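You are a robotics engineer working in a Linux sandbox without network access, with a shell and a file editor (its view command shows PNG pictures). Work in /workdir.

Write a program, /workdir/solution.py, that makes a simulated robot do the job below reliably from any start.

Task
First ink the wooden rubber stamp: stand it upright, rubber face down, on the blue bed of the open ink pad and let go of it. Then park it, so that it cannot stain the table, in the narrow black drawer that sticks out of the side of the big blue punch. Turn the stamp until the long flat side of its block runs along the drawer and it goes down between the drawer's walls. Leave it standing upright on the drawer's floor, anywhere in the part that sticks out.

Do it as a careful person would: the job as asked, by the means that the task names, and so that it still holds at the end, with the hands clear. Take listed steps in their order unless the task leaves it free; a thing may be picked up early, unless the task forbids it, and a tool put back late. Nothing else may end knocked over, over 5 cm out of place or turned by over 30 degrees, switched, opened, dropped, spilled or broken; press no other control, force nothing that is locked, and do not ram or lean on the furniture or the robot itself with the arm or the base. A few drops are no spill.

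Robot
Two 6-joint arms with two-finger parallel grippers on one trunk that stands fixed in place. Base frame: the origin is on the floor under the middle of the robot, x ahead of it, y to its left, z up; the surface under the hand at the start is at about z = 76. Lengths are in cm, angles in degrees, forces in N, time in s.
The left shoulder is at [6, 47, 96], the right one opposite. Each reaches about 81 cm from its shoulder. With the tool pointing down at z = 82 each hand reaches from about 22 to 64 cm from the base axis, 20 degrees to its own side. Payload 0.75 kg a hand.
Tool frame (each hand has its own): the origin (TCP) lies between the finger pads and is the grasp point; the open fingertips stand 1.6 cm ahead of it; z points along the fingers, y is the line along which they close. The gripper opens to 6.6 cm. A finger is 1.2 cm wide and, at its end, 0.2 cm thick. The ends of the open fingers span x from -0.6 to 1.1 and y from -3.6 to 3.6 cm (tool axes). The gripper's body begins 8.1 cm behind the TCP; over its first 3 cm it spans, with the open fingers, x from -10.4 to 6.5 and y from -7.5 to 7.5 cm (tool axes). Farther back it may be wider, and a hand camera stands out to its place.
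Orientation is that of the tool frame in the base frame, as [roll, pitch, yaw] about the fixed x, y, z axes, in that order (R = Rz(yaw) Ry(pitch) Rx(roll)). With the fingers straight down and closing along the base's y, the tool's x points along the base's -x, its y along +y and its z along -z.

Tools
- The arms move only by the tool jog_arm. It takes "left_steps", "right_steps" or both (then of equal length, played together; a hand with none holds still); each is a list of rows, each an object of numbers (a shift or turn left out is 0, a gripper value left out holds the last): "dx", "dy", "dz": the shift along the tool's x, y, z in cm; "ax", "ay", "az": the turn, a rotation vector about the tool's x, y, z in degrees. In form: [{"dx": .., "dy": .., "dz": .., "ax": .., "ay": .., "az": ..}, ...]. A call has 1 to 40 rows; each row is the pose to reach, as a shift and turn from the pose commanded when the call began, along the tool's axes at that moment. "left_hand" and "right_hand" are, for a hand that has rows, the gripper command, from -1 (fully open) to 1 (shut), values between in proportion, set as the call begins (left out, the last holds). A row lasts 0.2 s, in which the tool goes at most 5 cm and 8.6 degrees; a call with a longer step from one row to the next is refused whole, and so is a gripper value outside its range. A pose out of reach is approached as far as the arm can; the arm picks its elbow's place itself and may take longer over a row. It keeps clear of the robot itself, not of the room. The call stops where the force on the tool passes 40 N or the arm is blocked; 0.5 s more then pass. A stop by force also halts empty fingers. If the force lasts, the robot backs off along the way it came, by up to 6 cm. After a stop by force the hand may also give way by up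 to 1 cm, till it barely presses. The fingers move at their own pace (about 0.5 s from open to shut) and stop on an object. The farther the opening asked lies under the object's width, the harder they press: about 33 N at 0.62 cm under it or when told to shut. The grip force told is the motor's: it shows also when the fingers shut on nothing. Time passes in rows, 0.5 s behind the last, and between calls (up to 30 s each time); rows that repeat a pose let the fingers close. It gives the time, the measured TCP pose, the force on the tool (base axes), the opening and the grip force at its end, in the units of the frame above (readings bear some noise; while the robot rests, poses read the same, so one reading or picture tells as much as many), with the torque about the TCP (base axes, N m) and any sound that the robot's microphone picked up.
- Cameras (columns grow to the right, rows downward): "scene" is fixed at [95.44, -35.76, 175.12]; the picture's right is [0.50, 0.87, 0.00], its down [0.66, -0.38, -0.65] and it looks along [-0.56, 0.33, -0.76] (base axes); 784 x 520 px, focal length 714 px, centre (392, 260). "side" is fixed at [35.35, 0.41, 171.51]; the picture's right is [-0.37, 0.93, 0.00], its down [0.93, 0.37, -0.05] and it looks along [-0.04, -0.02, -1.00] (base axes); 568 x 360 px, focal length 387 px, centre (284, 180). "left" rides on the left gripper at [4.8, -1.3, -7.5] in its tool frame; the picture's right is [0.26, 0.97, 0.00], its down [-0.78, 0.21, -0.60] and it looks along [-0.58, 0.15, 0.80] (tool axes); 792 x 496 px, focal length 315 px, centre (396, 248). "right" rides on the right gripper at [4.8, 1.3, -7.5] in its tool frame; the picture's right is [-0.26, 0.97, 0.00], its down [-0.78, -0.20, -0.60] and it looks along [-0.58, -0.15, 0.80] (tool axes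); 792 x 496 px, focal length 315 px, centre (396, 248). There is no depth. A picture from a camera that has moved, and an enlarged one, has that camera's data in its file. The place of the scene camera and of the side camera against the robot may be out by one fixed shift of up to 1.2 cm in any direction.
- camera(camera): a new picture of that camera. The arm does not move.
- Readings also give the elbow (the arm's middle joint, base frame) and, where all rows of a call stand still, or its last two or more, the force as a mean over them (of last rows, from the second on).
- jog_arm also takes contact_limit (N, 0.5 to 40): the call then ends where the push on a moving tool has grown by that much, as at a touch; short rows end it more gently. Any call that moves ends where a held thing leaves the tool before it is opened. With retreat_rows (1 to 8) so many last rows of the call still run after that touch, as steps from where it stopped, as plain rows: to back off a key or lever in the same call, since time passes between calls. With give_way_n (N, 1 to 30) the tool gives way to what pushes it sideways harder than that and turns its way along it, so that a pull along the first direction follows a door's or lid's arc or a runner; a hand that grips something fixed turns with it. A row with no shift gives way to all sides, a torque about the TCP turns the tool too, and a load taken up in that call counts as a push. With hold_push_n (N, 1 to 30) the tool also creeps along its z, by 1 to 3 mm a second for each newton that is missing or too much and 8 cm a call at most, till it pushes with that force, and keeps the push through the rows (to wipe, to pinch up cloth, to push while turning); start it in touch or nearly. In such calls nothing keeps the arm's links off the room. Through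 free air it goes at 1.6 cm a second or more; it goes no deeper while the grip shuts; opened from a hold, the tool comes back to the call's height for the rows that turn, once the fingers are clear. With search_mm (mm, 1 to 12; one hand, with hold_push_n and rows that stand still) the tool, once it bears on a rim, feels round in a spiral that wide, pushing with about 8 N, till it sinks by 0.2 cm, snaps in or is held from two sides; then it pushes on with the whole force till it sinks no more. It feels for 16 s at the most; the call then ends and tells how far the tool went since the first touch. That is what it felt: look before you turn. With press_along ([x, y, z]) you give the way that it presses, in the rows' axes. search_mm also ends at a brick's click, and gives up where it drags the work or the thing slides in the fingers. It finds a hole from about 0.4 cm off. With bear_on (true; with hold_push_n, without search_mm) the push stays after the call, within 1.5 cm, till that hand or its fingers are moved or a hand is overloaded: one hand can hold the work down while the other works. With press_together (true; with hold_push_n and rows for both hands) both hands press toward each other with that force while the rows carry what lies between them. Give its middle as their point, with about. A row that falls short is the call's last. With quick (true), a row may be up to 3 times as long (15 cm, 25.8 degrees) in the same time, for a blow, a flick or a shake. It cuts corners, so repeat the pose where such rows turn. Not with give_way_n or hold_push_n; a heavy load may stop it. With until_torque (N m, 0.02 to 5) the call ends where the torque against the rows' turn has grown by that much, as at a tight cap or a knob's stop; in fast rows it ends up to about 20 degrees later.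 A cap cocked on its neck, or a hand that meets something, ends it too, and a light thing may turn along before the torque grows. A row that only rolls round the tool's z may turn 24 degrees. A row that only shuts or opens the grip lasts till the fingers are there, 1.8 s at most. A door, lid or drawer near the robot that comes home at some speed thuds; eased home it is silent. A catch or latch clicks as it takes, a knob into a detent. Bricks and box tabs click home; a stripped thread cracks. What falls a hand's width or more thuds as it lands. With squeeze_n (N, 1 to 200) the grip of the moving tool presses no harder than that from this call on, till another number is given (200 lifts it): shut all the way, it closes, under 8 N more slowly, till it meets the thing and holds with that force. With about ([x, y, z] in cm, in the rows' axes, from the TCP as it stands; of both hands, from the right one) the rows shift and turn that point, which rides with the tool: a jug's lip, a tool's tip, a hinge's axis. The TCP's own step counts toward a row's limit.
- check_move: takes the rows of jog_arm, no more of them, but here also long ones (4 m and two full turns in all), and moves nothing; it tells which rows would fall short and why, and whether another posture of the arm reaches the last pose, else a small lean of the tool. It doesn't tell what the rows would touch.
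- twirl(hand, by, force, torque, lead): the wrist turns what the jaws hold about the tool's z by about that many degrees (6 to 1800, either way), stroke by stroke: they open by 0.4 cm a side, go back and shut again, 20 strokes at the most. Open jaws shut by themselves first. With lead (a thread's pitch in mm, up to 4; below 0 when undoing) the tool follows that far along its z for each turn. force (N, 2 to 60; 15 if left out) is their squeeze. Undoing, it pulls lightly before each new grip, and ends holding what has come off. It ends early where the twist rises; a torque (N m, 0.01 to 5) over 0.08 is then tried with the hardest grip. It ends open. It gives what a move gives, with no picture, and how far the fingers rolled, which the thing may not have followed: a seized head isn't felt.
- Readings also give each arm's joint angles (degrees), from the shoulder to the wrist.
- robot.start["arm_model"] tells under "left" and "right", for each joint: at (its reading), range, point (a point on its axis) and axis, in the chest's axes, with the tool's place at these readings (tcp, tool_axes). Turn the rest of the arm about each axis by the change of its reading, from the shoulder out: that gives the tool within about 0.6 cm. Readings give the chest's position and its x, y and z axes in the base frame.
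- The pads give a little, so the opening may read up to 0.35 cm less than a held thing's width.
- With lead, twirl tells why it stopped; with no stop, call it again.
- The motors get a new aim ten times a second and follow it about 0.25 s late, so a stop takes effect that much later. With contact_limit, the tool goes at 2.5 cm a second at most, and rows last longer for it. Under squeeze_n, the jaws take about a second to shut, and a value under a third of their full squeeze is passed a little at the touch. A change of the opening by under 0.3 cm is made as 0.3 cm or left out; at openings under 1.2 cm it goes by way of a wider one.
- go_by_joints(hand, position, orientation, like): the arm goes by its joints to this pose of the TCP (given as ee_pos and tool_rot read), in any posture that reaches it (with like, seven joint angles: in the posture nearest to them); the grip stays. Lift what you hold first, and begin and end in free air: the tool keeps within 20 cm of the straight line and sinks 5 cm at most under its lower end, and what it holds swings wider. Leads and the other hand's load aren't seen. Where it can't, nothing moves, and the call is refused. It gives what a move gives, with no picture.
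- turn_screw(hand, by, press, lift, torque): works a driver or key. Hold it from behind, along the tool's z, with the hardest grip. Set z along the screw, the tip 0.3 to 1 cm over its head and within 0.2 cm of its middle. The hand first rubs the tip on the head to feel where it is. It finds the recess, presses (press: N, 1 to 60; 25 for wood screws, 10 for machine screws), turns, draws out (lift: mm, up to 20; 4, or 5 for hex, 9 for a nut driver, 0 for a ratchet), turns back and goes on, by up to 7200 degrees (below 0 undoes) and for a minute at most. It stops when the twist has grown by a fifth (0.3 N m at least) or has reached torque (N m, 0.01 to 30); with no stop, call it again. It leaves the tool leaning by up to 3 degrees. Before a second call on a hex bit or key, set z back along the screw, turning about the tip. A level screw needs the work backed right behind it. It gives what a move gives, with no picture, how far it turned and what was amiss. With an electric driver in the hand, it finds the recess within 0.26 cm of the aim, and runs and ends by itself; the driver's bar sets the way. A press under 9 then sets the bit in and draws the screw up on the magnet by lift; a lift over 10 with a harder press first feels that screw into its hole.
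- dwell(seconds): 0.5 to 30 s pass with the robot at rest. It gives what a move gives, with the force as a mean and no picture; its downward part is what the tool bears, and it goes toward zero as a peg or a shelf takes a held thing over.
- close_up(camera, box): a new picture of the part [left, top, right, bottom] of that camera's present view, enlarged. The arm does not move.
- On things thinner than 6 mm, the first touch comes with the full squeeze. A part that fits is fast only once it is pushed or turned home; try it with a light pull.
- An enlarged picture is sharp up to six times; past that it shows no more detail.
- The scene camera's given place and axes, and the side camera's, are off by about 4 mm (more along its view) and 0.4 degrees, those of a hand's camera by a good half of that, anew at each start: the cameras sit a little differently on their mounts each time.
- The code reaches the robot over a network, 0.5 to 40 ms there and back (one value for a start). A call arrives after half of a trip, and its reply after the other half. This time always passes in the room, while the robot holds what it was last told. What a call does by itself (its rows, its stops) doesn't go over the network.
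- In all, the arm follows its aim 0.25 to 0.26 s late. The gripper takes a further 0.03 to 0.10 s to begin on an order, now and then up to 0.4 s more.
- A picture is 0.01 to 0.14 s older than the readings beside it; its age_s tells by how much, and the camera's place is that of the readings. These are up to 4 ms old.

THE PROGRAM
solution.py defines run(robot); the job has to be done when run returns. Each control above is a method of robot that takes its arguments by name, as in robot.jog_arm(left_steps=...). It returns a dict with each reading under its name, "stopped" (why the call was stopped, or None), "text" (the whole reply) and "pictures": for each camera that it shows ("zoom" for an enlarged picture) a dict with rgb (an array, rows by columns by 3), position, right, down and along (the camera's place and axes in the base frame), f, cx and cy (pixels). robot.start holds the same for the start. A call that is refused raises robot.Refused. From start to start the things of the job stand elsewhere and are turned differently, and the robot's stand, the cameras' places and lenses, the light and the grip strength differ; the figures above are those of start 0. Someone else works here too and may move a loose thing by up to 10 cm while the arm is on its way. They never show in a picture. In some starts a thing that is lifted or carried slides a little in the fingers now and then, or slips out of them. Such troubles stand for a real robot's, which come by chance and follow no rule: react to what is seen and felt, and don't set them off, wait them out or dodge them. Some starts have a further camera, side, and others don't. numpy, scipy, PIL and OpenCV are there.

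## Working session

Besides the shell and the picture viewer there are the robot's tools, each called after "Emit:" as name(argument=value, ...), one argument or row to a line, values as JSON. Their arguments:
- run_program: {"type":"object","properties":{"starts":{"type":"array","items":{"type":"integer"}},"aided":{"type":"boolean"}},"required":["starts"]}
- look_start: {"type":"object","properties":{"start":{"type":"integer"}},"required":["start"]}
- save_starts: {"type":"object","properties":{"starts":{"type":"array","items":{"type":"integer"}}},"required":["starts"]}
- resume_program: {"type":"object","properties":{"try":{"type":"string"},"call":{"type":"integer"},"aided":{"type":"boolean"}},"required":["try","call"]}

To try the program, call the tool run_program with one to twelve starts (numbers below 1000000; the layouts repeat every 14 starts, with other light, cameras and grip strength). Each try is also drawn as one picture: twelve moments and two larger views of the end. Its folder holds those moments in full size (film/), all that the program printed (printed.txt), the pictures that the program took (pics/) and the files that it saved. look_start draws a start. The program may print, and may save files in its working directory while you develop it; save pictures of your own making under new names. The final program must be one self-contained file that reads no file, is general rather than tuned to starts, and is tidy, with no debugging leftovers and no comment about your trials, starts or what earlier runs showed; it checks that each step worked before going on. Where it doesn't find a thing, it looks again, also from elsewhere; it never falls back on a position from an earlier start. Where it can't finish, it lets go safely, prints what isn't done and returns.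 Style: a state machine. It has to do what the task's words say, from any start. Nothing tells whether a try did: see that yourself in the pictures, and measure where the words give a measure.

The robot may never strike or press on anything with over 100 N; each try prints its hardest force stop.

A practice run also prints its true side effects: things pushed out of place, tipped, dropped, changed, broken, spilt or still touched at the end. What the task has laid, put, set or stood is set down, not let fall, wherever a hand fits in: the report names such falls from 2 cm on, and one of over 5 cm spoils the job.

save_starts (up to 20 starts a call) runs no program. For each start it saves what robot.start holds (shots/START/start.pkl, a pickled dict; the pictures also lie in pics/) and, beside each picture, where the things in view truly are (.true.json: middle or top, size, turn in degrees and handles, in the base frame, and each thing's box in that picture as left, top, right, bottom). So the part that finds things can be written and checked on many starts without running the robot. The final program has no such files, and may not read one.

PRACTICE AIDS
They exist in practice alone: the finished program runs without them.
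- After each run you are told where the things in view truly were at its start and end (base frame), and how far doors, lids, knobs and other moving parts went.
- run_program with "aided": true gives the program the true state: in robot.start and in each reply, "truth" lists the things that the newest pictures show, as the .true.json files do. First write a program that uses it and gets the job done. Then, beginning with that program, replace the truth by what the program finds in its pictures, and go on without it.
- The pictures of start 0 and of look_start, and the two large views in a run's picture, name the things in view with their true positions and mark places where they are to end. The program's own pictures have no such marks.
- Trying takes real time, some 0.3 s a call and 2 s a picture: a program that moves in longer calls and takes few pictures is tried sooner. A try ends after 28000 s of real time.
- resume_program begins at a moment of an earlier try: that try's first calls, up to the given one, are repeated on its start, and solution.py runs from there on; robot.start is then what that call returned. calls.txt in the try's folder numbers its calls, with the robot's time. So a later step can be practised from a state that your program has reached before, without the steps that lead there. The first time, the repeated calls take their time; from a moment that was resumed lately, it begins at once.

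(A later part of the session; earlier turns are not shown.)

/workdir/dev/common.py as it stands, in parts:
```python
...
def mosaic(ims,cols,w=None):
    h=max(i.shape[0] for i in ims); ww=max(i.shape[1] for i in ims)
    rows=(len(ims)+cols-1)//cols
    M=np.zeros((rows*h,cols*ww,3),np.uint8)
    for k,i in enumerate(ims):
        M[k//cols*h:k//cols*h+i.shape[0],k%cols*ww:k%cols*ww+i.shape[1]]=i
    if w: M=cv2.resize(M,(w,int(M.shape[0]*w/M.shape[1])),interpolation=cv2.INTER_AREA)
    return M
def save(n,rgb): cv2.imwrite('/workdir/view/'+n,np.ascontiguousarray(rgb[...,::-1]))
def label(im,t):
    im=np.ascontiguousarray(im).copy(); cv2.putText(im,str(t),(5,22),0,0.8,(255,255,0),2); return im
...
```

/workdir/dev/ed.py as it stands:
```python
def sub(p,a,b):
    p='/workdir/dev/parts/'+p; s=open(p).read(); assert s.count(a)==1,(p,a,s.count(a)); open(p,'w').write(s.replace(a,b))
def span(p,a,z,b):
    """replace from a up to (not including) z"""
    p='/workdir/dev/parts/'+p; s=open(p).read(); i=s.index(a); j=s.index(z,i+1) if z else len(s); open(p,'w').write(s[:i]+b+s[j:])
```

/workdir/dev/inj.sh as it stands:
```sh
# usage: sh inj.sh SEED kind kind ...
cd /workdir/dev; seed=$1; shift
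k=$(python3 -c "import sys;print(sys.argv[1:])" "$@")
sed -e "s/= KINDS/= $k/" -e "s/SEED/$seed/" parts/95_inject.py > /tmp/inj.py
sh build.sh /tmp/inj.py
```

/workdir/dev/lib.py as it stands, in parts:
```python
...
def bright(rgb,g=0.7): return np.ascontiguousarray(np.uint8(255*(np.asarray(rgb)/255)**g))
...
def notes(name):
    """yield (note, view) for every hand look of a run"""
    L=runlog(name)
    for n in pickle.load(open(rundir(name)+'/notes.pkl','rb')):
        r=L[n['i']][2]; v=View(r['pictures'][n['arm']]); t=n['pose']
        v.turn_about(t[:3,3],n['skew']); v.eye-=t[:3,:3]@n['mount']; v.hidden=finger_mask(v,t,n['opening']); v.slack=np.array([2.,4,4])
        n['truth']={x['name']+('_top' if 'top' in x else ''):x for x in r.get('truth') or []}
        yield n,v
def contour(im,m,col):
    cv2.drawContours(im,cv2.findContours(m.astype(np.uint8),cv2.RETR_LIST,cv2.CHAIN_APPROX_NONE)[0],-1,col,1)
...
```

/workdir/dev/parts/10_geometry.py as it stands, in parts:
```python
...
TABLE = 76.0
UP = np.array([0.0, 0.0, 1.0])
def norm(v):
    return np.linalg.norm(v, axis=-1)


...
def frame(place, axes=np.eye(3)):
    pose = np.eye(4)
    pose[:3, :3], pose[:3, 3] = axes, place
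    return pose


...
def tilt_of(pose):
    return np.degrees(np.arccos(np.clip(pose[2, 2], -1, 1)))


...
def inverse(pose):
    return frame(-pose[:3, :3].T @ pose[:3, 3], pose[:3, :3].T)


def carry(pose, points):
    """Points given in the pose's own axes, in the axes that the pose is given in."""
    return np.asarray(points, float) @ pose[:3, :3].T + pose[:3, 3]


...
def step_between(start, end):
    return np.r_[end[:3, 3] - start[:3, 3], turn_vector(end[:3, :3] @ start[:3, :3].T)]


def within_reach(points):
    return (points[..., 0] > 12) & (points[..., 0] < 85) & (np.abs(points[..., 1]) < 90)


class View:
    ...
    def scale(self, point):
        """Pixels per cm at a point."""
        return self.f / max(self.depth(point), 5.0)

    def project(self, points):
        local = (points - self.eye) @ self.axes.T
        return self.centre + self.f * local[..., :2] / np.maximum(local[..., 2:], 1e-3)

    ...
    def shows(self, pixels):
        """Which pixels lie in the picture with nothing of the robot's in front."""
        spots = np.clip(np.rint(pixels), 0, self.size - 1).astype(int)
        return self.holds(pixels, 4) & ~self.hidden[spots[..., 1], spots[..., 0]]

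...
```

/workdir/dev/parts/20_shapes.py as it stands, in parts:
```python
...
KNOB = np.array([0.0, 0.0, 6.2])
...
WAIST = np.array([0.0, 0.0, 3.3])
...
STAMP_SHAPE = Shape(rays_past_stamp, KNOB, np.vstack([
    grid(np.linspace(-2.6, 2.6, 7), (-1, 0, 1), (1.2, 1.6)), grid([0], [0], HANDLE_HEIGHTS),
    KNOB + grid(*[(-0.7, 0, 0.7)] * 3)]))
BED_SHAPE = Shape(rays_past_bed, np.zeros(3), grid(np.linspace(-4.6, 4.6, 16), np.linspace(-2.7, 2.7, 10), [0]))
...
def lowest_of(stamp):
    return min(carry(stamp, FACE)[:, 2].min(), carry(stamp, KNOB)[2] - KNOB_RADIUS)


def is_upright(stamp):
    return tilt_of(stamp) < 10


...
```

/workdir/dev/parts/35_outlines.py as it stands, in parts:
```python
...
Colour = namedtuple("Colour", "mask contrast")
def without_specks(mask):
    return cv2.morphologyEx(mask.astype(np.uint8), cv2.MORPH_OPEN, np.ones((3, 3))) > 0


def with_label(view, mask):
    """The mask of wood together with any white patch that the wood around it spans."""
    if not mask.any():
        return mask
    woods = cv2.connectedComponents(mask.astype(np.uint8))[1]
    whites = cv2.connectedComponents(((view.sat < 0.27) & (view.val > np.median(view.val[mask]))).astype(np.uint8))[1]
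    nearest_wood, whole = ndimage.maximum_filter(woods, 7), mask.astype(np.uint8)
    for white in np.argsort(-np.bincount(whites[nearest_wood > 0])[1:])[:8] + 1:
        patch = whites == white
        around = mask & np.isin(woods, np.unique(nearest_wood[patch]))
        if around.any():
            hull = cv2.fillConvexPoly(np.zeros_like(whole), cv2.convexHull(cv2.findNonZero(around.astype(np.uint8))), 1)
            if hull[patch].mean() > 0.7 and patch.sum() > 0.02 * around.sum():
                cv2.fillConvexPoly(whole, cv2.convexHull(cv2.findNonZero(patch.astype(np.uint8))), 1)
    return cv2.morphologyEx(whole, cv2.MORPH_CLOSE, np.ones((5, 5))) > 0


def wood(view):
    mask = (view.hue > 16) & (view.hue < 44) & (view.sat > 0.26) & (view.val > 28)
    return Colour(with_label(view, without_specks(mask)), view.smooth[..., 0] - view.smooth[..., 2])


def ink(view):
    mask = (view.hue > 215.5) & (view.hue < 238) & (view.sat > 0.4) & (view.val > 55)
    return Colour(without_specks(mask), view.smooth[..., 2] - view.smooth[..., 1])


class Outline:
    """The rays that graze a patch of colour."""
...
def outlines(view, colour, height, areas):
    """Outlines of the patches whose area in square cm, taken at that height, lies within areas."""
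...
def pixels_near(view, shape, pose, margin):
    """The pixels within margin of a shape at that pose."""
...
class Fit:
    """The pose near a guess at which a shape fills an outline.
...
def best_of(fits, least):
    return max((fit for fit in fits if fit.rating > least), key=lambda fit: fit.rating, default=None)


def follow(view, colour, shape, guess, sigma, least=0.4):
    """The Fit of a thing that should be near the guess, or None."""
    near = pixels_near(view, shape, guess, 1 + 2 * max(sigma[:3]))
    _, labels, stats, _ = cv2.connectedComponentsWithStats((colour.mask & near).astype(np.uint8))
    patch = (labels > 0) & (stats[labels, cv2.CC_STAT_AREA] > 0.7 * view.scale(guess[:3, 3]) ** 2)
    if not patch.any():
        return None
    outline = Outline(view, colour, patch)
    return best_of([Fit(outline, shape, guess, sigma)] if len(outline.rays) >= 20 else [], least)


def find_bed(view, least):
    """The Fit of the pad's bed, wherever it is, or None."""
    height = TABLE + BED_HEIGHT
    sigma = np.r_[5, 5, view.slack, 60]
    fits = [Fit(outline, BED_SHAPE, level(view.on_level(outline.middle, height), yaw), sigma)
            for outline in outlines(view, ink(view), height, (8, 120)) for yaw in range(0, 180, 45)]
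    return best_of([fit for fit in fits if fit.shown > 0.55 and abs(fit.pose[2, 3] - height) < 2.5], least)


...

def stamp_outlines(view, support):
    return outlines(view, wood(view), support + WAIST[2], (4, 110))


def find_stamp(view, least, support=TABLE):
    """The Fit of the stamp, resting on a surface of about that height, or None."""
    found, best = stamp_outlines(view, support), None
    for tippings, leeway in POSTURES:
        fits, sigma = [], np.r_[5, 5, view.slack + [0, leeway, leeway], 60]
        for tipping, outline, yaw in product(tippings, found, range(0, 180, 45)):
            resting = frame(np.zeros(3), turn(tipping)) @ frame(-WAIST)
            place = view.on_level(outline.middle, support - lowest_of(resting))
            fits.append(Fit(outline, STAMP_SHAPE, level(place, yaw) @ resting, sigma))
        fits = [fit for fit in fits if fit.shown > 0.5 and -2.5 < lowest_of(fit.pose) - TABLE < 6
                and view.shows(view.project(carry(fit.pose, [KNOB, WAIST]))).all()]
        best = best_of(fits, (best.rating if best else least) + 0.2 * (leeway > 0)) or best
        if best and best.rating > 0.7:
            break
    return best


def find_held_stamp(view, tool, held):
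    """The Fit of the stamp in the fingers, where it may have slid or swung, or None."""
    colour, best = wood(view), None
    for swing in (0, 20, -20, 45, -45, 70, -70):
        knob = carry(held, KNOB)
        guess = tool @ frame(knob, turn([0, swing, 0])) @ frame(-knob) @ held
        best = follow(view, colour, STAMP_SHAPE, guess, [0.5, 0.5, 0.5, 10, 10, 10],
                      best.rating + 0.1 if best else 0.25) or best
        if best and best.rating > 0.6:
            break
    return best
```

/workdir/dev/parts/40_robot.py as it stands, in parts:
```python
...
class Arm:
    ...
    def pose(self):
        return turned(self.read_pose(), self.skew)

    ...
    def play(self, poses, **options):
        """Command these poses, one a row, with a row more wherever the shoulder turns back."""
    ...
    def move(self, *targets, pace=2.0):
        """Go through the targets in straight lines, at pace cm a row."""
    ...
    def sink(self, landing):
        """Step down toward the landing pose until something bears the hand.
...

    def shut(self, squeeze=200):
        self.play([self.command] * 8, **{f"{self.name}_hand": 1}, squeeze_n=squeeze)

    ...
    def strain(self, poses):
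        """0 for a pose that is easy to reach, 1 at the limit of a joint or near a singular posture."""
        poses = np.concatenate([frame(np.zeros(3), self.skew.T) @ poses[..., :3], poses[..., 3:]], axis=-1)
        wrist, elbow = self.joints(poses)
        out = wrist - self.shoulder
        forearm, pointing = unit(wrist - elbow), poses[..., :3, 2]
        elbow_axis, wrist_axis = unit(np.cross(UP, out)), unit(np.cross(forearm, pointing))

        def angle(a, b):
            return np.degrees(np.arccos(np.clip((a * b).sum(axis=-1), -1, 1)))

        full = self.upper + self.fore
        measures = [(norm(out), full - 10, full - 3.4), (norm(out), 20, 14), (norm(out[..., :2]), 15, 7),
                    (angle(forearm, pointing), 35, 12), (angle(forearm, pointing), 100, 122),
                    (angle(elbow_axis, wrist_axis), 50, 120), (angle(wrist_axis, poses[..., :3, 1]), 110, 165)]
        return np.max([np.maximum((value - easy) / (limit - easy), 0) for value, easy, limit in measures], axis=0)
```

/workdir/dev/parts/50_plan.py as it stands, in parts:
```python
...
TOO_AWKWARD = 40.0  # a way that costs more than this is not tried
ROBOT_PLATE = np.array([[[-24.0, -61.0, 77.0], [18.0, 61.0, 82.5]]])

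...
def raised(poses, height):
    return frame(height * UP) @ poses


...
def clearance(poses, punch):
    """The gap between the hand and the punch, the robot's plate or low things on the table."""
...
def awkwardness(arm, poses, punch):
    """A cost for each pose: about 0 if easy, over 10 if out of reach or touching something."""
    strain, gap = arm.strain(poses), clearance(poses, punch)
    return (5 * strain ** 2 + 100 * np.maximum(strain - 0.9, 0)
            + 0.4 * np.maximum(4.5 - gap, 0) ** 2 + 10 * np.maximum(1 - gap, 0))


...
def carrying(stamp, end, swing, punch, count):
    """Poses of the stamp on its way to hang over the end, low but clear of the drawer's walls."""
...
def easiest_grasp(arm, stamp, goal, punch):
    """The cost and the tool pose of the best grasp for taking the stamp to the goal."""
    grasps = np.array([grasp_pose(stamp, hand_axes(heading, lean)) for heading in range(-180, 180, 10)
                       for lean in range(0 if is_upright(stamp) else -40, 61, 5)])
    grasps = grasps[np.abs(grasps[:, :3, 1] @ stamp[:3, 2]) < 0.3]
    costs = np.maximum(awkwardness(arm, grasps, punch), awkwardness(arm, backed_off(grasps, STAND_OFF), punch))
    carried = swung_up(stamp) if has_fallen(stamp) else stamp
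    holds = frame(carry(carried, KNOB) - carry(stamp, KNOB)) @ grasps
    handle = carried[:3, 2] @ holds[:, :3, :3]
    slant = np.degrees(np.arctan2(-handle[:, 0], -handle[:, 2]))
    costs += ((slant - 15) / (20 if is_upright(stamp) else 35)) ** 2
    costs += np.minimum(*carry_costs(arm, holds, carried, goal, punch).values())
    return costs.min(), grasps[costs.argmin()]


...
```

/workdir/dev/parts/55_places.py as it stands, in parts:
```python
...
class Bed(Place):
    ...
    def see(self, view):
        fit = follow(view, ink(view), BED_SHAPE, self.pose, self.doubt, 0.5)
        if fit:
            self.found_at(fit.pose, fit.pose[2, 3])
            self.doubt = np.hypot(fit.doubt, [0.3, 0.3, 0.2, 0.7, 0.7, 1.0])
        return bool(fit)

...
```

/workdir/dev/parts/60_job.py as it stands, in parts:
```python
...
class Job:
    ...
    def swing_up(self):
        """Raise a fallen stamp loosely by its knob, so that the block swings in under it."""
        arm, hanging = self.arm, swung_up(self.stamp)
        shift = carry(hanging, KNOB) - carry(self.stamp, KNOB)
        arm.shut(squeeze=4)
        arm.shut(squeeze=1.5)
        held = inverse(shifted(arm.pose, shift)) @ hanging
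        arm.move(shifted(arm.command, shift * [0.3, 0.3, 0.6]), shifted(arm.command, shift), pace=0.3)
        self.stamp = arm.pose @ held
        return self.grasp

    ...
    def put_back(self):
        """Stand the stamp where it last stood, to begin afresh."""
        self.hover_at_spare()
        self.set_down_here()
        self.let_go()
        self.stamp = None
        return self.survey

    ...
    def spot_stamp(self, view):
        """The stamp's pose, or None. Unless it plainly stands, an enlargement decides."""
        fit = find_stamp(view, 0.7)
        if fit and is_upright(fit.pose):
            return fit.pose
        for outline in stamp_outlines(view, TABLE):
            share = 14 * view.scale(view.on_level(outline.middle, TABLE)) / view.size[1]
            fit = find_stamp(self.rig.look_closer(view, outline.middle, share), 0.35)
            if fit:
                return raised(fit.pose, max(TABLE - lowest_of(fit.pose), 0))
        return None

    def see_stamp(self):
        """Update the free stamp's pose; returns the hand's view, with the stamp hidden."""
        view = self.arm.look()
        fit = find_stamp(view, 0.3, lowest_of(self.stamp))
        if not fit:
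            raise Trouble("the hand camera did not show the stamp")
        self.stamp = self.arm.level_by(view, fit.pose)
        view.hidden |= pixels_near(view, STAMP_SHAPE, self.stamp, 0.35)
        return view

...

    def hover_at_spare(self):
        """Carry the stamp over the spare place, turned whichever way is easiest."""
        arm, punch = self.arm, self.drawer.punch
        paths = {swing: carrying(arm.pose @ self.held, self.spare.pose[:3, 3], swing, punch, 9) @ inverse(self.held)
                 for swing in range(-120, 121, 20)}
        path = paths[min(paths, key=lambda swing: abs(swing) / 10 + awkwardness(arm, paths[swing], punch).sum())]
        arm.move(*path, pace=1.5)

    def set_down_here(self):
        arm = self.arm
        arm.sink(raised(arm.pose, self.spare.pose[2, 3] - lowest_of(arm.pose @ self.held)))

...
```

View /workdir/view/b.png

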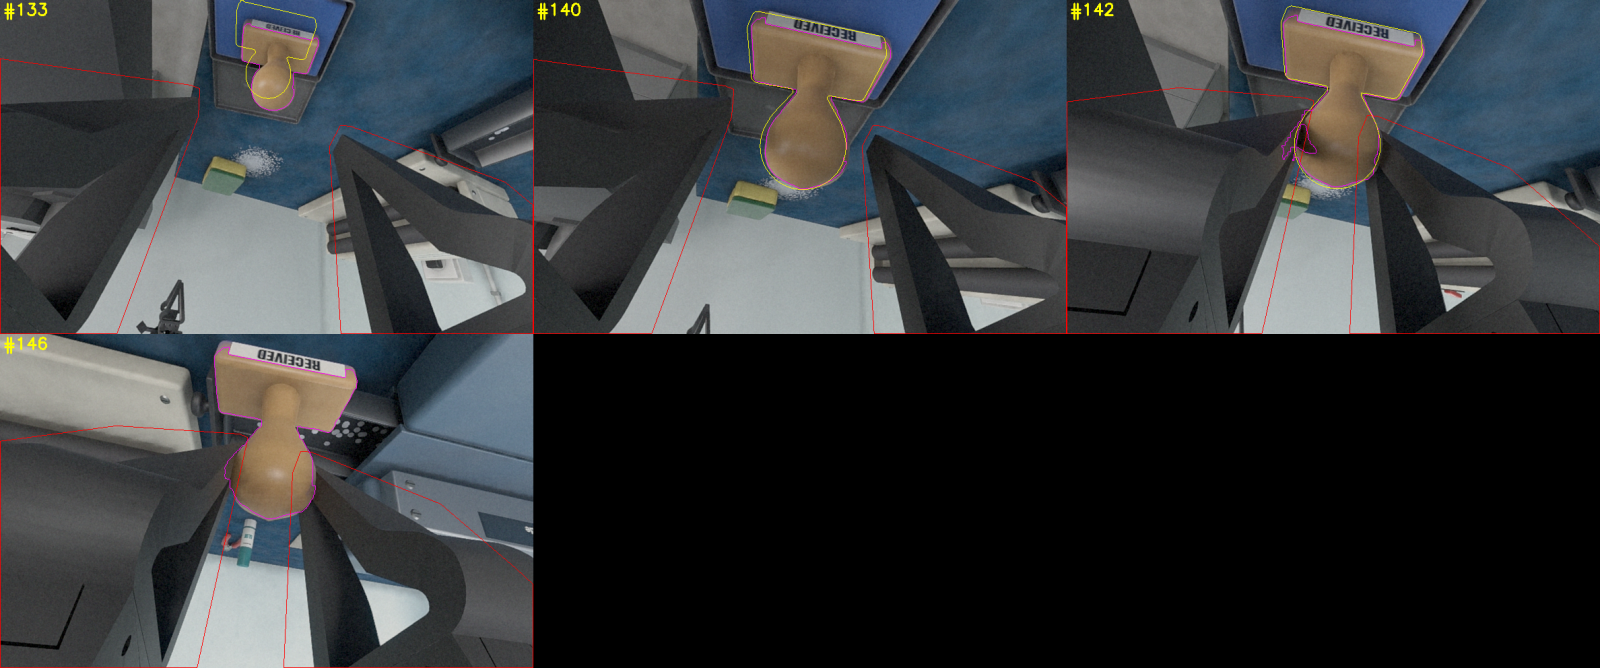

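```bash
cd /workdir/dev; cp -r parts old/parts_v3; cat > a.py <<'E'
from ed import *
sub('35_outlines.py','''    whites = cv2.connectedComponents(((view.sat < 0.27) & (view.val > np.median(view.val[mask]))).astype(np.uint8))[1]
''','''    pale = (view.sat < 0.27) & (view.light > np.median(view.light[mask]))
    whites = cv2.connectedComponents(pale.astype(np.uint8))[1]
''')
sub('35_outlines.py','''            hull = cv2.fillConvexPoly(np.zeros_like(whole), cv2.convexHull(cv2.findNonZero(around.astype(np.uint8))), 1)
            if hull[patch].mean() > 0.7 and patch.sum() > 0.02 * around.sum():
                cv2.fillConvexPoly(whole, cv2.convexHull(cv2.findNonZero(patch.astype(np.uint8))), 1)
    return cv2.morphologyEx(whole, cv2.MORPH_CLOSE, np.ones((5, 5))) > 0
''','''            whole |= hull_of(patch)
    return cv2.morphologyEx(whole.astype(np.uint8), cv2.MORPH_CLOSE, np.ones((5, 5))) > 0
''')
sub('35_outlines.py','''        if around.any():
''','''        if around.any() and hull_of(around)[patch].mean() > 0.7 and patch.sum() > 0.02 * around.sum():
''')
sub('35_outlines.py','ndimage.maximum_filter(woods, 7), mask.astype(np.uint8)','ndimage.maximum_filter(woods, 7), mask.copy()')
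sub('35_outlines.py','''def with_label(''','''def hull_of(mask):
    mask = mask.astype(np.uint8)
    return cv2.fillConvexPoly(mask, cv2.convexHull(cv2.findNonZero(mask)), 1) > 0


def with_label(''')
sub('35_outlines.py','''                and view.shows(view.project(carry(fit.pose, [KNOB, WAIST]))).all()]''','''                and within_reach(fit.pose[:3, 3]) and view.shows(view.project(carry(fit.pose, [KNOB, WAIST]))).all()]''')
sub('35_outlines.py','''def find_held_stamp(''','''def find_stamp_again(view, expected):
    """The Fit of the stamp near where it is expected or, failing that, anywhere else; or None."""
    near = follow(view, wood(view), STAMP_SHAPE, expected, [2, 2, 2, 4, 4, 15], 0.3)
    if near and near.rating > 0.6:
        return near
    return find_stamp(view, near.rating if near else 0.3, lowest_of(expected)) or near


def find_held_stamp(''')
E
python3 a.py
cat > t_again.py <<'E'
from lib import *
from multiprocessing import Pool
import sys
def work(run):
    out=[]
    for n,v in notes(run):
        if n['state'] and n['state'][-1] in ('close_in','check'):
            a=find_stamp(v,.3,lowest_of(n['stamp'])); b=find_stamp_again(v,n['stamp'])
            d=None if not(a and b) else (norm(carry(a.pose,KNOB)-carry(b.pose,KNOB)),tilt_of(inverse(a.pose)@b.pose))
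            out.append((run,n['i'],is_upright(n['stamp']),a and a.rating,b and b.rating,d))
    return out
runs=[os.path.basename(r) for p in sys.argv[1:] for r in sorted(glob.glob(f'/workdir/runs/{p}*'))]
R=sum(Pool(2).map(work,runs,1),[])
for r in R:
    if r[5] is None or r[5][0]>.25 or r[5][1]>1.5 or r[4]<.7: print(r[0],r[1],r[2],*[None if x is None else np.round(x,2) for x in r[3:]])
print(len(R),np.mean([r[4] for r in R if r[2] and r[4]]))
E
export OMP_NUM_THREADS=1 OPENBLAS_NUM_THREADS=1; time python3 t_again.py 013 014 017_start3[1-4]
```

```text
013_start1001 40 True 0.71 0.69 [0.   0.11]
013_start1002 40 True 0.67 0.68 [0.   0.02]
013_start1003 41 True 0.67 0.67 [0.01 0.03]
013_start1004 37 True 0.64 0.63 [0.   0.02]
013_start1004 63 True None None None
013_start1005 42 True 0.69 0.69 [0.   0.03]
013_start1006 46 True 0.72 0.68 [0.04 1.85]
013_start1009 68 True 0.73 0.65 [0.02 1.96]
013_start1011 41 True 0.67 0.67 [0.   0.01]
014_start20 3 True None None None
014_start21 77 True 0.74 0.62 [0.05 2.55]
014_start22 4 True 0.61 0.61 [0. 0.]
014_start22 37 True 0.51 0.51 [0. 0.]
014_start22 39 True 0.62 0.62 [0. 0.]
014_start22 45 True 0.61 0.61 [0.   0.31]
014_start22 70 True 0.69 0.69 [0. 0.]
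014_start23 39 True 0.72 0.79 [0.07 3.12]
014_start24 76 True 0.68 0.68 [0. 0.]
017_start31 38 True 0.69 0.69 [0. 0.]
017_start31 40 True 0.69 0.69 [0. 0.]
017_start31 97 True 0.67 0.67 [0. 0.]
017_start32 68 False 0.59 0.61 [0.01 0.1 ]
017_start32 77 False 0.66 0.66 [0.01 0.12]
017_start32 133 True 0.72 0.64 [0.   2.02]
017_start32 140 True 0.68 0.68 [0.   0.01]
017_start32 167 True 0.73 0.64 [0.08 3.21]
017_start33 32 False None 0.95 None
017_start33 46 False None None None
017_start33 61 False None 0.99 None
017_start33 71 False 0.69 0.68 [0.02 0.26]
017_start33 73 False 0.53 0.46 [  1.38 141.01]
017_start33 82 False 0.67 0.66 [0.05 0.73]
017_start33 84 False 0.54 0.54 [0. 0.]
017_start33 93 False 0.65 0.65 [0. 0.]
017_start33 95 False 0.61 0.61 [0. 0.]
017_start34 22 False 0.88 1.0 [0.54 6.72]
017_start34 25 False 0.8 0.77 [0.05 2.55]
017_start34 30 False 0.68 0.69 [0.06 1.24]
017_start34 111 True 0.68 0.68 [0.01 0.04]
244 0.848099533977289
real	1m16.464s
user	2m19.532s
sys	0m1.651s
```

```bash
cd /workdir/dev; cat > v8.py <<'E'
from lib import *
import sys
ims=[]
for a in sys.argv[1:]:
    run,i=a.split(':')
    for n,v in notes(run):
        if n['i']==int(i):
            im=bright(v.rgb)
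            contour(im,v.hidden,(255,0,0)); contour(im,wood(v).mask,(255,0,255))
            f=follow(v,wood(v),STAMP_SHAPE,n['stamp'],[2,2,2,4,4,15],-9)
            contour(im,pixels_near(v,STAMP_SHAPE,n['stamp'],0),(0,255,255))
            if f: contour(im,pixels_near(v,STAMP_SHAPE,f.pose,0),(255,255,0)); print(a,f.share,f.cover,f.shown,step_between(n['stamp'],f.pose))
            ims.append(label(im[:400,150:650],a))
save('b.png',mosaic(ims,3))
E
python3 v8.py 013_start1004:63 014_start20:3 017_start33:46 017_start33:73 017_start32:140 014_start22:37
```

```text
013_start1004:63 0.15789473684210525 0.7738095238095238 1.0 [ -1.07   0.55   1.69   5.73 -10.23  -2.95]
014_start20:3 0.006802721088435382 0.0 0.5119047619047619 [ -3.45  -1.58   6.66 -16.17   1.84  36.95]
017_start33:46 1.0 0.0 0.0 [-0.49  0.79 -0.05 -0.39 -1.02  2.01]
017_start33:73 0.5 0.9285714285714286 1.0 [-0.13 -0.03  0.08  0.61 -1.5   0.11]
017_start32:140 0.6762589928057554 1.0 1.0 [ 0.15  0.13  0.03  1.34  0.15 -0.98]
014_start22:37 0.5909090909090909 0.8452380952380952 1.0 [ 0.25 -0.16  0.13 -3.08 -0.38 -1.  ]
```

View /workdir/view/b.png

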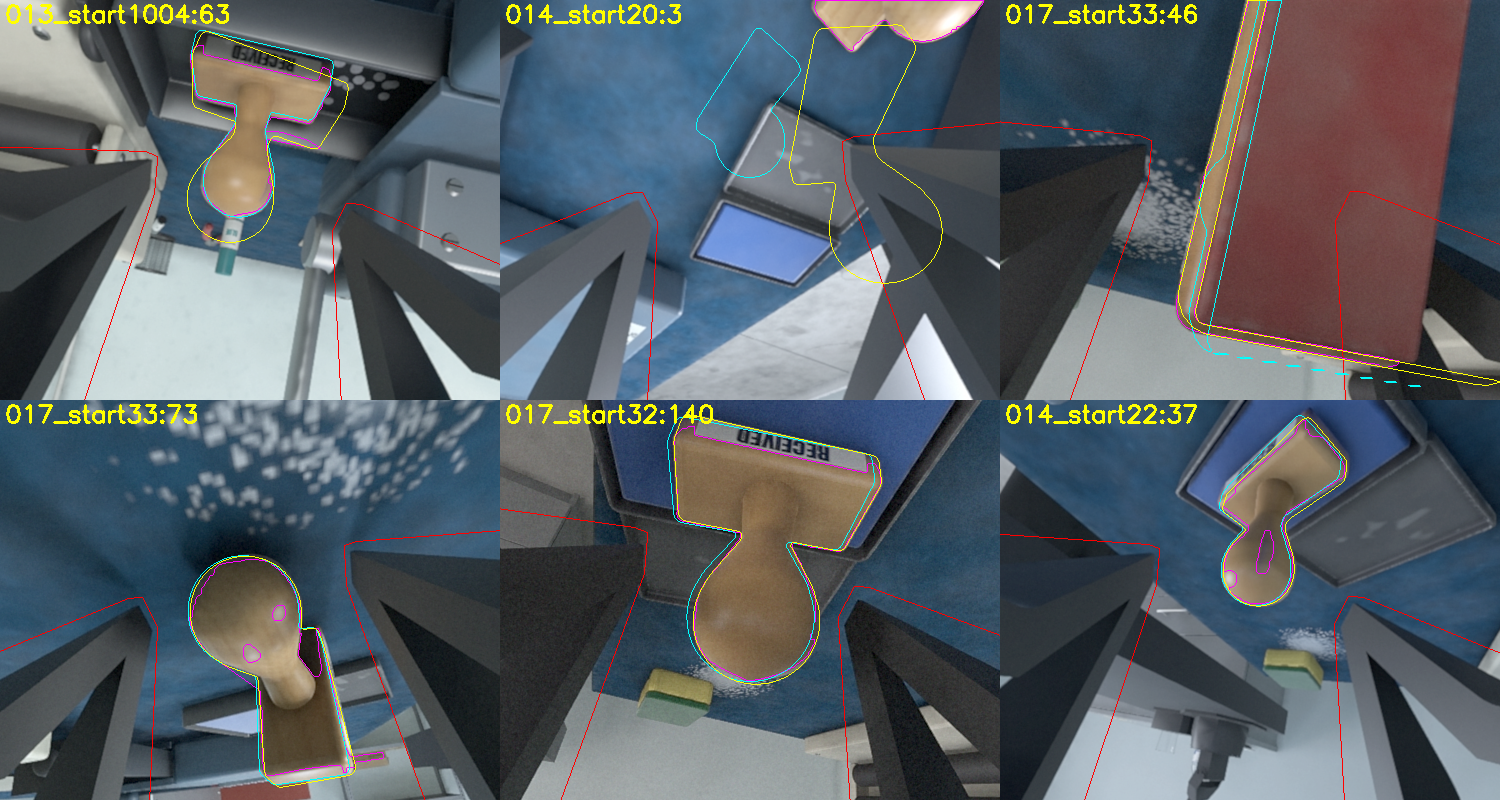

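```bash
cd /workdir/dev; cat > a.py <<'E'
from ed import *
F='35_outlines.py'
span(F,'def wood(view):','def ink(view)','''def woods(view):
    """The stamp's colour twice: bare, and with whatever looks like its label."""
    mask = without_specks((view.hue > 16) & (view.hue < 44) & (view.sat > 0.26) & (view.val > 28))
    contrast = view.smooth[..., 0] - view.smooth[..., 2]
    return Colour(mask, contrast), Colour(with_label(view, mask), contrast)


''')
span(F,'def follow(view','def find_bed','''def follow(view, colours, shape, guess, sigma, least):
    """The Fit of a thing that should be near the guess, or None."""
    near, fits = pixels_near(view, shape, guess, 1 + 2 * max(sigma[:3])), []
    for colour in colours:
        _, labels, stats, _ = cv2.connectedComponentsWithStats((colour.mask & near).astype(np.uint8))
        patch = (labels > 0) & (stats[labels, cv2.CC_STAT_AREA] > 0.7 * view.scale(guess[:3, 3]) ** 2)
        outline = Outline(view, colour, patch) if patch.any() else None
        if outline and len(outline.rays) >= 20:
            fits.append(Fit(outline, shape, guess, sigma))
    return best_of(fits, least)


''')
span(F,'def stamp_outlines','def find_stamp(','''def stamp_outlines(view, colours, support):
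    return [outline for colour in colours for outline in outlines(view, colour, support + WAIST[2], (4, 110))]


''')
sub(F,'stamp_outlines(view, support), None','stamp_outlines(view, woods(view), support), None')
span(F,'def find_stamp_again','def find_held_stamp','''def find_stamp_again(view, expected):
    """The Fit of the stamp near where it is expected or, if that fits badly, anywhere else; or None."""
    near = follow(view, woods(view), STAMP_SHAPE, expected, [2, 2, 2, 4, 4, 15], 0.3)
    if near and near.rating > 0.6:
        return near
    return find_stamp(view, near.rating + 0.1 if near else 0.3, lowest_of(expected)) or near


''')
sub(F,'colour, best = wood(view), None','colours, best = woods(view), None')
sub(F,'best = follow(view, colour, STAMP','best = follow(view, colours, STAMP')
sub('55_places.py','follow(view, ink(view), BED_SHAPE, self.pose, self.doubt, 0.5)','follow(view, [ink(view)], BED_SHAPE, self.pose, self.doubt, 0.45)')
J='60_job.py'
sub(J,'stamp_outlines(view, TABLE):','stamp_outlines(view, woods(view)[1:], TABLE):')
sub(J,'fit = find_stamp(view, 0.3, lowest_of(self.stamp))','fit = find_stamp_again(view, self.stamp)')
sub(J,"returns the hand's view, with the stamp hidden.","returns the hand's view, with the stamp and its shadow hidden.")
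sub(J,'STAMP_SHAPE, self.stamp, 0.35)','STAMP_SHAPE, self.stamp, 0.7)')
sub(J,'''        arm.shut(squeeze=4)
        arm.shut(squeeze=1.5)
''','''        arm.shut(squeeze=1 + 0.7 * (self.retries % 3), rows=20)
''')
sub('40_robot.py','''    def shut(self, squeeze=200):
        self.play([self.command] * 8,''','''    def shut(self, squeeze=200, rows=8):
        self.play([self.command] * rows,''')
span(J,'    def hover_at_spare','    def set_down_here','''    def hover_at_spare(self):
        """Carry the stamp over the spare place, turned whichever way is easiest, if that is within reach."""
        arm, punch, ways = self.arm, self.drawer.punch, []
        for swing in range(-120, 121, 20):
            path = carrying(arm.pose @ self.held, self.spare.pose[:3, 3], swing, punch, 9) @ inverse(self.held)
            ways.append((abs(swing) / 60 + awkwardness(arm, path, punch).max(), path))
        cost, path = min(ways, key=lambda way: way[0])
        if cost < 1.5 * TOO_AWKWARD:
            arm.move(*path, pace=1.5)

''')
sub(J,'''        arm.sink(raised(arm.pose, self.spare.pose[2, 3] - lowest_of(arm.pose @ self.held)))''',
'''        arm.sink(raised(arm.pose, min(self.spare.pose[2, 3], TABLE + 1) - lowest_of(arm.pose @ self.held)))''')
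sub(J,'''        """Stand the stamp where it last stood, to begin afresh."""
        self.hover_at_spare()
''','''        """Stand the stamp where it last stood, to begin afresh."""
        if self.retries <= 5:
            self.hover_at_spare()
''')
P='50_plan.py'
sub(P,'''    strain, gap = arm.strain(poses), clearance(poses, punch)
''','''    strain, gap = arm.strain(poses), clearance(poses, punch)
''')
sub('40_robot.py','''                    (angle(elbow_axis, wrist_axis), 50, 120), (angle(wrist_axis, poses[..., :3, 1]), 110, 165)]''',
'''                    (angle(elbow_axis, wrist_axis), 50, 120), (angle(wrist_axis, poses[..., :3, 1]), 110, 165),
                    (angle(-UP, pointing), 55, 66)]''')
sub(P,'''    grasps = grasps[np.abs(grasps[:, :3, 1] @ stamp[:3, 2]) < 0.3]
''','''    across_handle = np.abs(grasps[:, :3, 1] @ stamp[:3, 2]) < 0.3
    sees_knob = (inverse(stamp) @ grasps @ frame(HAND_CAMERA))[:, 2, 3] > 2
    grasps = grasps[across_handle & sees_knob]
''')
sub(P,'''ROBOT_PLATE =''','''HAND_CAMERA = np.array([4.8, 0.0, -7.5])
ROBOT_PLATE =''')
sub(P,'(20 if is_upright(stamp) else 35)','(20 if is_upright(stamp) else 25)')
E
python3 a.py; sed -i 's/wood(v)\.mask/woods(v)[1].mask/; s/follow(v,wood(v)/follow(v,woods(v)/' lib.py v6.py v8.py; grep -n "wood(" *.py | head
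export OMP_NUM_THREADS=1 OPENBLAS_NUM_THREADS=1; sed -i 's/ or r\[4\]<.7/ or r[4]<.6/; s/r\[5\]\[1\]>1.5/r[5][1]>2.5/' t_again.py;  time python3 t_again.py 013 014 017_start3[1-4]; cat t_plan.py
```

```text
a.py:3:span(F,'def wood(view):','def ink(view)','''def woods(view):
a.py:39:sub(F,'colour, best = wood(view), None','colours, best = woods(view), None')
t_label.py:7:            im=bright(v.rgb); t=time.time(); m=wood(v).mask; t=time.time()-t; contour(im,m,(255,0,255))
v4.py:10:        contour(im,ink(v).mask,(0,255,0)); contour(im,v.hidden,(255,0,0)); contour(im,wood(v).mask,(255,0,255))
v7.py:8:    im=crop(im); contour(im,crop(wood(v).mask.astype(np.uint8)),(255,0,255)); contour(im,crop(v.hidden.astype(np.uint8)),(255,0,0))
014_start20 3 True None None None
014_start22 37 True 0.51 0.5 [0.03 0.57]
017_start32 167 True 0.73 0.64 [0.08 3.3 ]
017_start33 32 False None 0.95 None
017_start33 46 False None None None
017_start33 61 False None 0.99 None
017_start33 73 False 0.53 0.46 [  1.38 141.01]
017_start33 84 False 0.54 0.33 [  1.56 139.42]
017_start33 95 False 0.51 0.32 [  1.5  139.52]
017_start34 22 False 0.88 1.0 [0.54 6.71]
017_start34 25 False 0.8 0.77 [0.05 2.53]
244 0.8490978410399669
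from lib import *
import time
from multiprocessing import Pool
class R: pass
def setup(s):
    d,T=load(s); r=R(); r.start=d; r.Refused=KeyError; job=Job(r)
    S=level(np.array(T['rubber stamp']['centre'])-3.9*UP,T['rubber stamp']['yaw']); B=level(T['ink pad_top']['top'],T['ink pad_top']['yaw'])
    o,a=drawer_truth(T); D=level(o,np.degrees(a)); G=D@frame(SPOT_IN_DRAWER)
    job.bed.found_at(B,77.4); job.drawer.found_at(G,77.8)
    return job,S,B,D,G
def one(s):
    job,S,B,D,G=setup(s); txt=f'{s:2d}'; t0=time.time()
    for A,Z in ((S,B),(B,G)):
        txt+=' ||'
        for arm in job.rig.arms:
            c,t=easiest_grasp(arm,A,Z,D); cs=carry_costs(arm,t,A,Z,D); sw=min(cs,key=cs.get)
            txt+=f' | {arm.name[0]} {c:5.1f} l{180-tilt_of(t):3.0f} s{sw:4.0f}'
    rng=np.random.default_rng(s); res=[]
    for i in range(30):
        job.inked=i%2==1; A,Z=((S,B),(B,G))[i%2]
        p=A[:3,3]+rng.uniform()*(Z[:3,3]-A[:3,3])+rng.normal(size=3)*2
        P=level(p,rng.uniform(0,360))@frame(np.zeros(3),turn([[89,0,0],[0,108,0]][int(rng.uniform()<0.25)]))@frame(-WAIST); P=raised(P,76-lowest_of(P))
        pts=carry(P,np.vstack([FACE,KNOB]))
        if gap_to_boxes(carry(inverse(D),pts),ALL_BOXES).min()<1.6 or pts[:,0].min()<19: continue
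        job.stamp=P; job.spare=Place(A)
        try: job.choose(); res.append(job.goal.name[0])
        except Trouble: res.append('X')
    return txt+' '+''.join(res)+' %.0f'%(time.time()-t0)
if __name__=='__main__':
    with Pool(2) as P: print('\n'.join(P.map(one,range(14))))
real	2m0.194s
user	3m44.768s
sys	0m1.007s
```

```bash
cd /workdir/dev; python3 -c "
from ed import *
sub('35_outlines.py','[2, 2, 2, 4, 4, 15], 0.3)','[2, 2, 2, 4, 4, 15], 0.25)')"; export OMP_NUM_THREADS=1 OPENBLAS_NUM_THREADS=1; time python3 t_plan.py; sh inj.sh 0 drop1 drop2 tip1 tip2
```

```text
 0 || | l   7.0 l 40 s  81 | r   0.5 l 15 s  81 || | l   6.3 l 40 s  99 | r  10.6 l 55 s -81 iiiiiidiiiiiiiiiiiiiiiiiiX 23
 1 || | l   2.1 l 35 s -38 | r   0.8 l 30 s -38 || | l   5.3 l 30 s  38 | r  87.5 l 60 s  38 iiiiiiiitiiiiiiiiiiidii 20
 2 || | l  20.2 l 60 s -46 | r   0.1 l 15 s -46 || | l  19.9 l 35 s  46 | r   5.1 l 45 s  46 iiiiiiiiXiiiiiiiiiiidii 19
 3 || | l   6.6 l 45 s  -1 | r   0.1 l 20 s  -1 || | l   5.5 l 40 s   1 | r  12.5 l 60 s   1 iiiidiXiiiiiiiiiiiiiiiiiii 22
 4 || | l   2.4 l 35 s -74 | r   0.7 l 25 s -74 || | l   5.8 l 25 s  74 | r  70.2 l 60 s-106 iiiidiiiiiiiiiidiiiiiiiiii 23
 5 || | l   4.7 l 40 s  19 | r   6.9 l 45 s  19 || | l   5.6 l 40 s -19 | r 114.6 l 60 s -19 iitiiiiiiitiiiiiiiiiti 20
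 6 || | l 592.9 l 60 s -78 | r   1.7 l  0 s 102 || | l 528.9 l 60 s  78 | r   1.7 l 20 s  78 iiiiiiidiiiiididi 16
 7 || | l   2.6 l 35 s -93 | r   0.5 l 15 s  87 || | l   4.7 l 30 s  93 | r  57.4 l 60 s -87 iiiiidiiiididiiitiiiiidi 21
 8 || | l   2.2 l 35 s -60 | r   3.9 l 40 s -60 || | l   5.1 l 25 s  60 | r  94.2 l 60 s  60 ttiitiiiiiitiiiiii 16
 9 || | l   5.9 l 50 s -39 | r   0.1 l 15 s -39 || | l   7.2 l 40 s  39 | r  12.1 l 60 s  39 iiiiiiiiiiiiiiitiiiiiiii 21
10 || | l  10.3 l 55 s  18 | r   5.0 l 45 s  18 || | l   8.3 l 50 s -18 | r  52.8 l 60 s -18 iidiiitdtititiiititiiii 20
11 || | l   6.6 l 45 s -62 | r   0.3 l 15 s -62 || | l   7.5 l 30 s  62 | r  22.4 l 50 s  62 iiiiiiiiiiiiiiiiitiiiidi 21
12 || | l   7.0 l 40 s  86 | r   0.6 l 20 s  86 || | l   6.4 l 35 s  94 | r  22.7 l 50 s -86 iiiiiiiiiiiiiiiiiiiidiiiid 22
13 || | l   2.0 l 35 s -23 | r   1.3 l 35 s -23 || | l   4.0 l 35 s  23 | r  57.6 l 60 s  23 idiiiiiiiiiiiidiiiitiidiii 22
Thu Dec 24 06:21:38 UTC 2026
real	2m41.681s
user	4m41.541s
sys	0m2.594s
```

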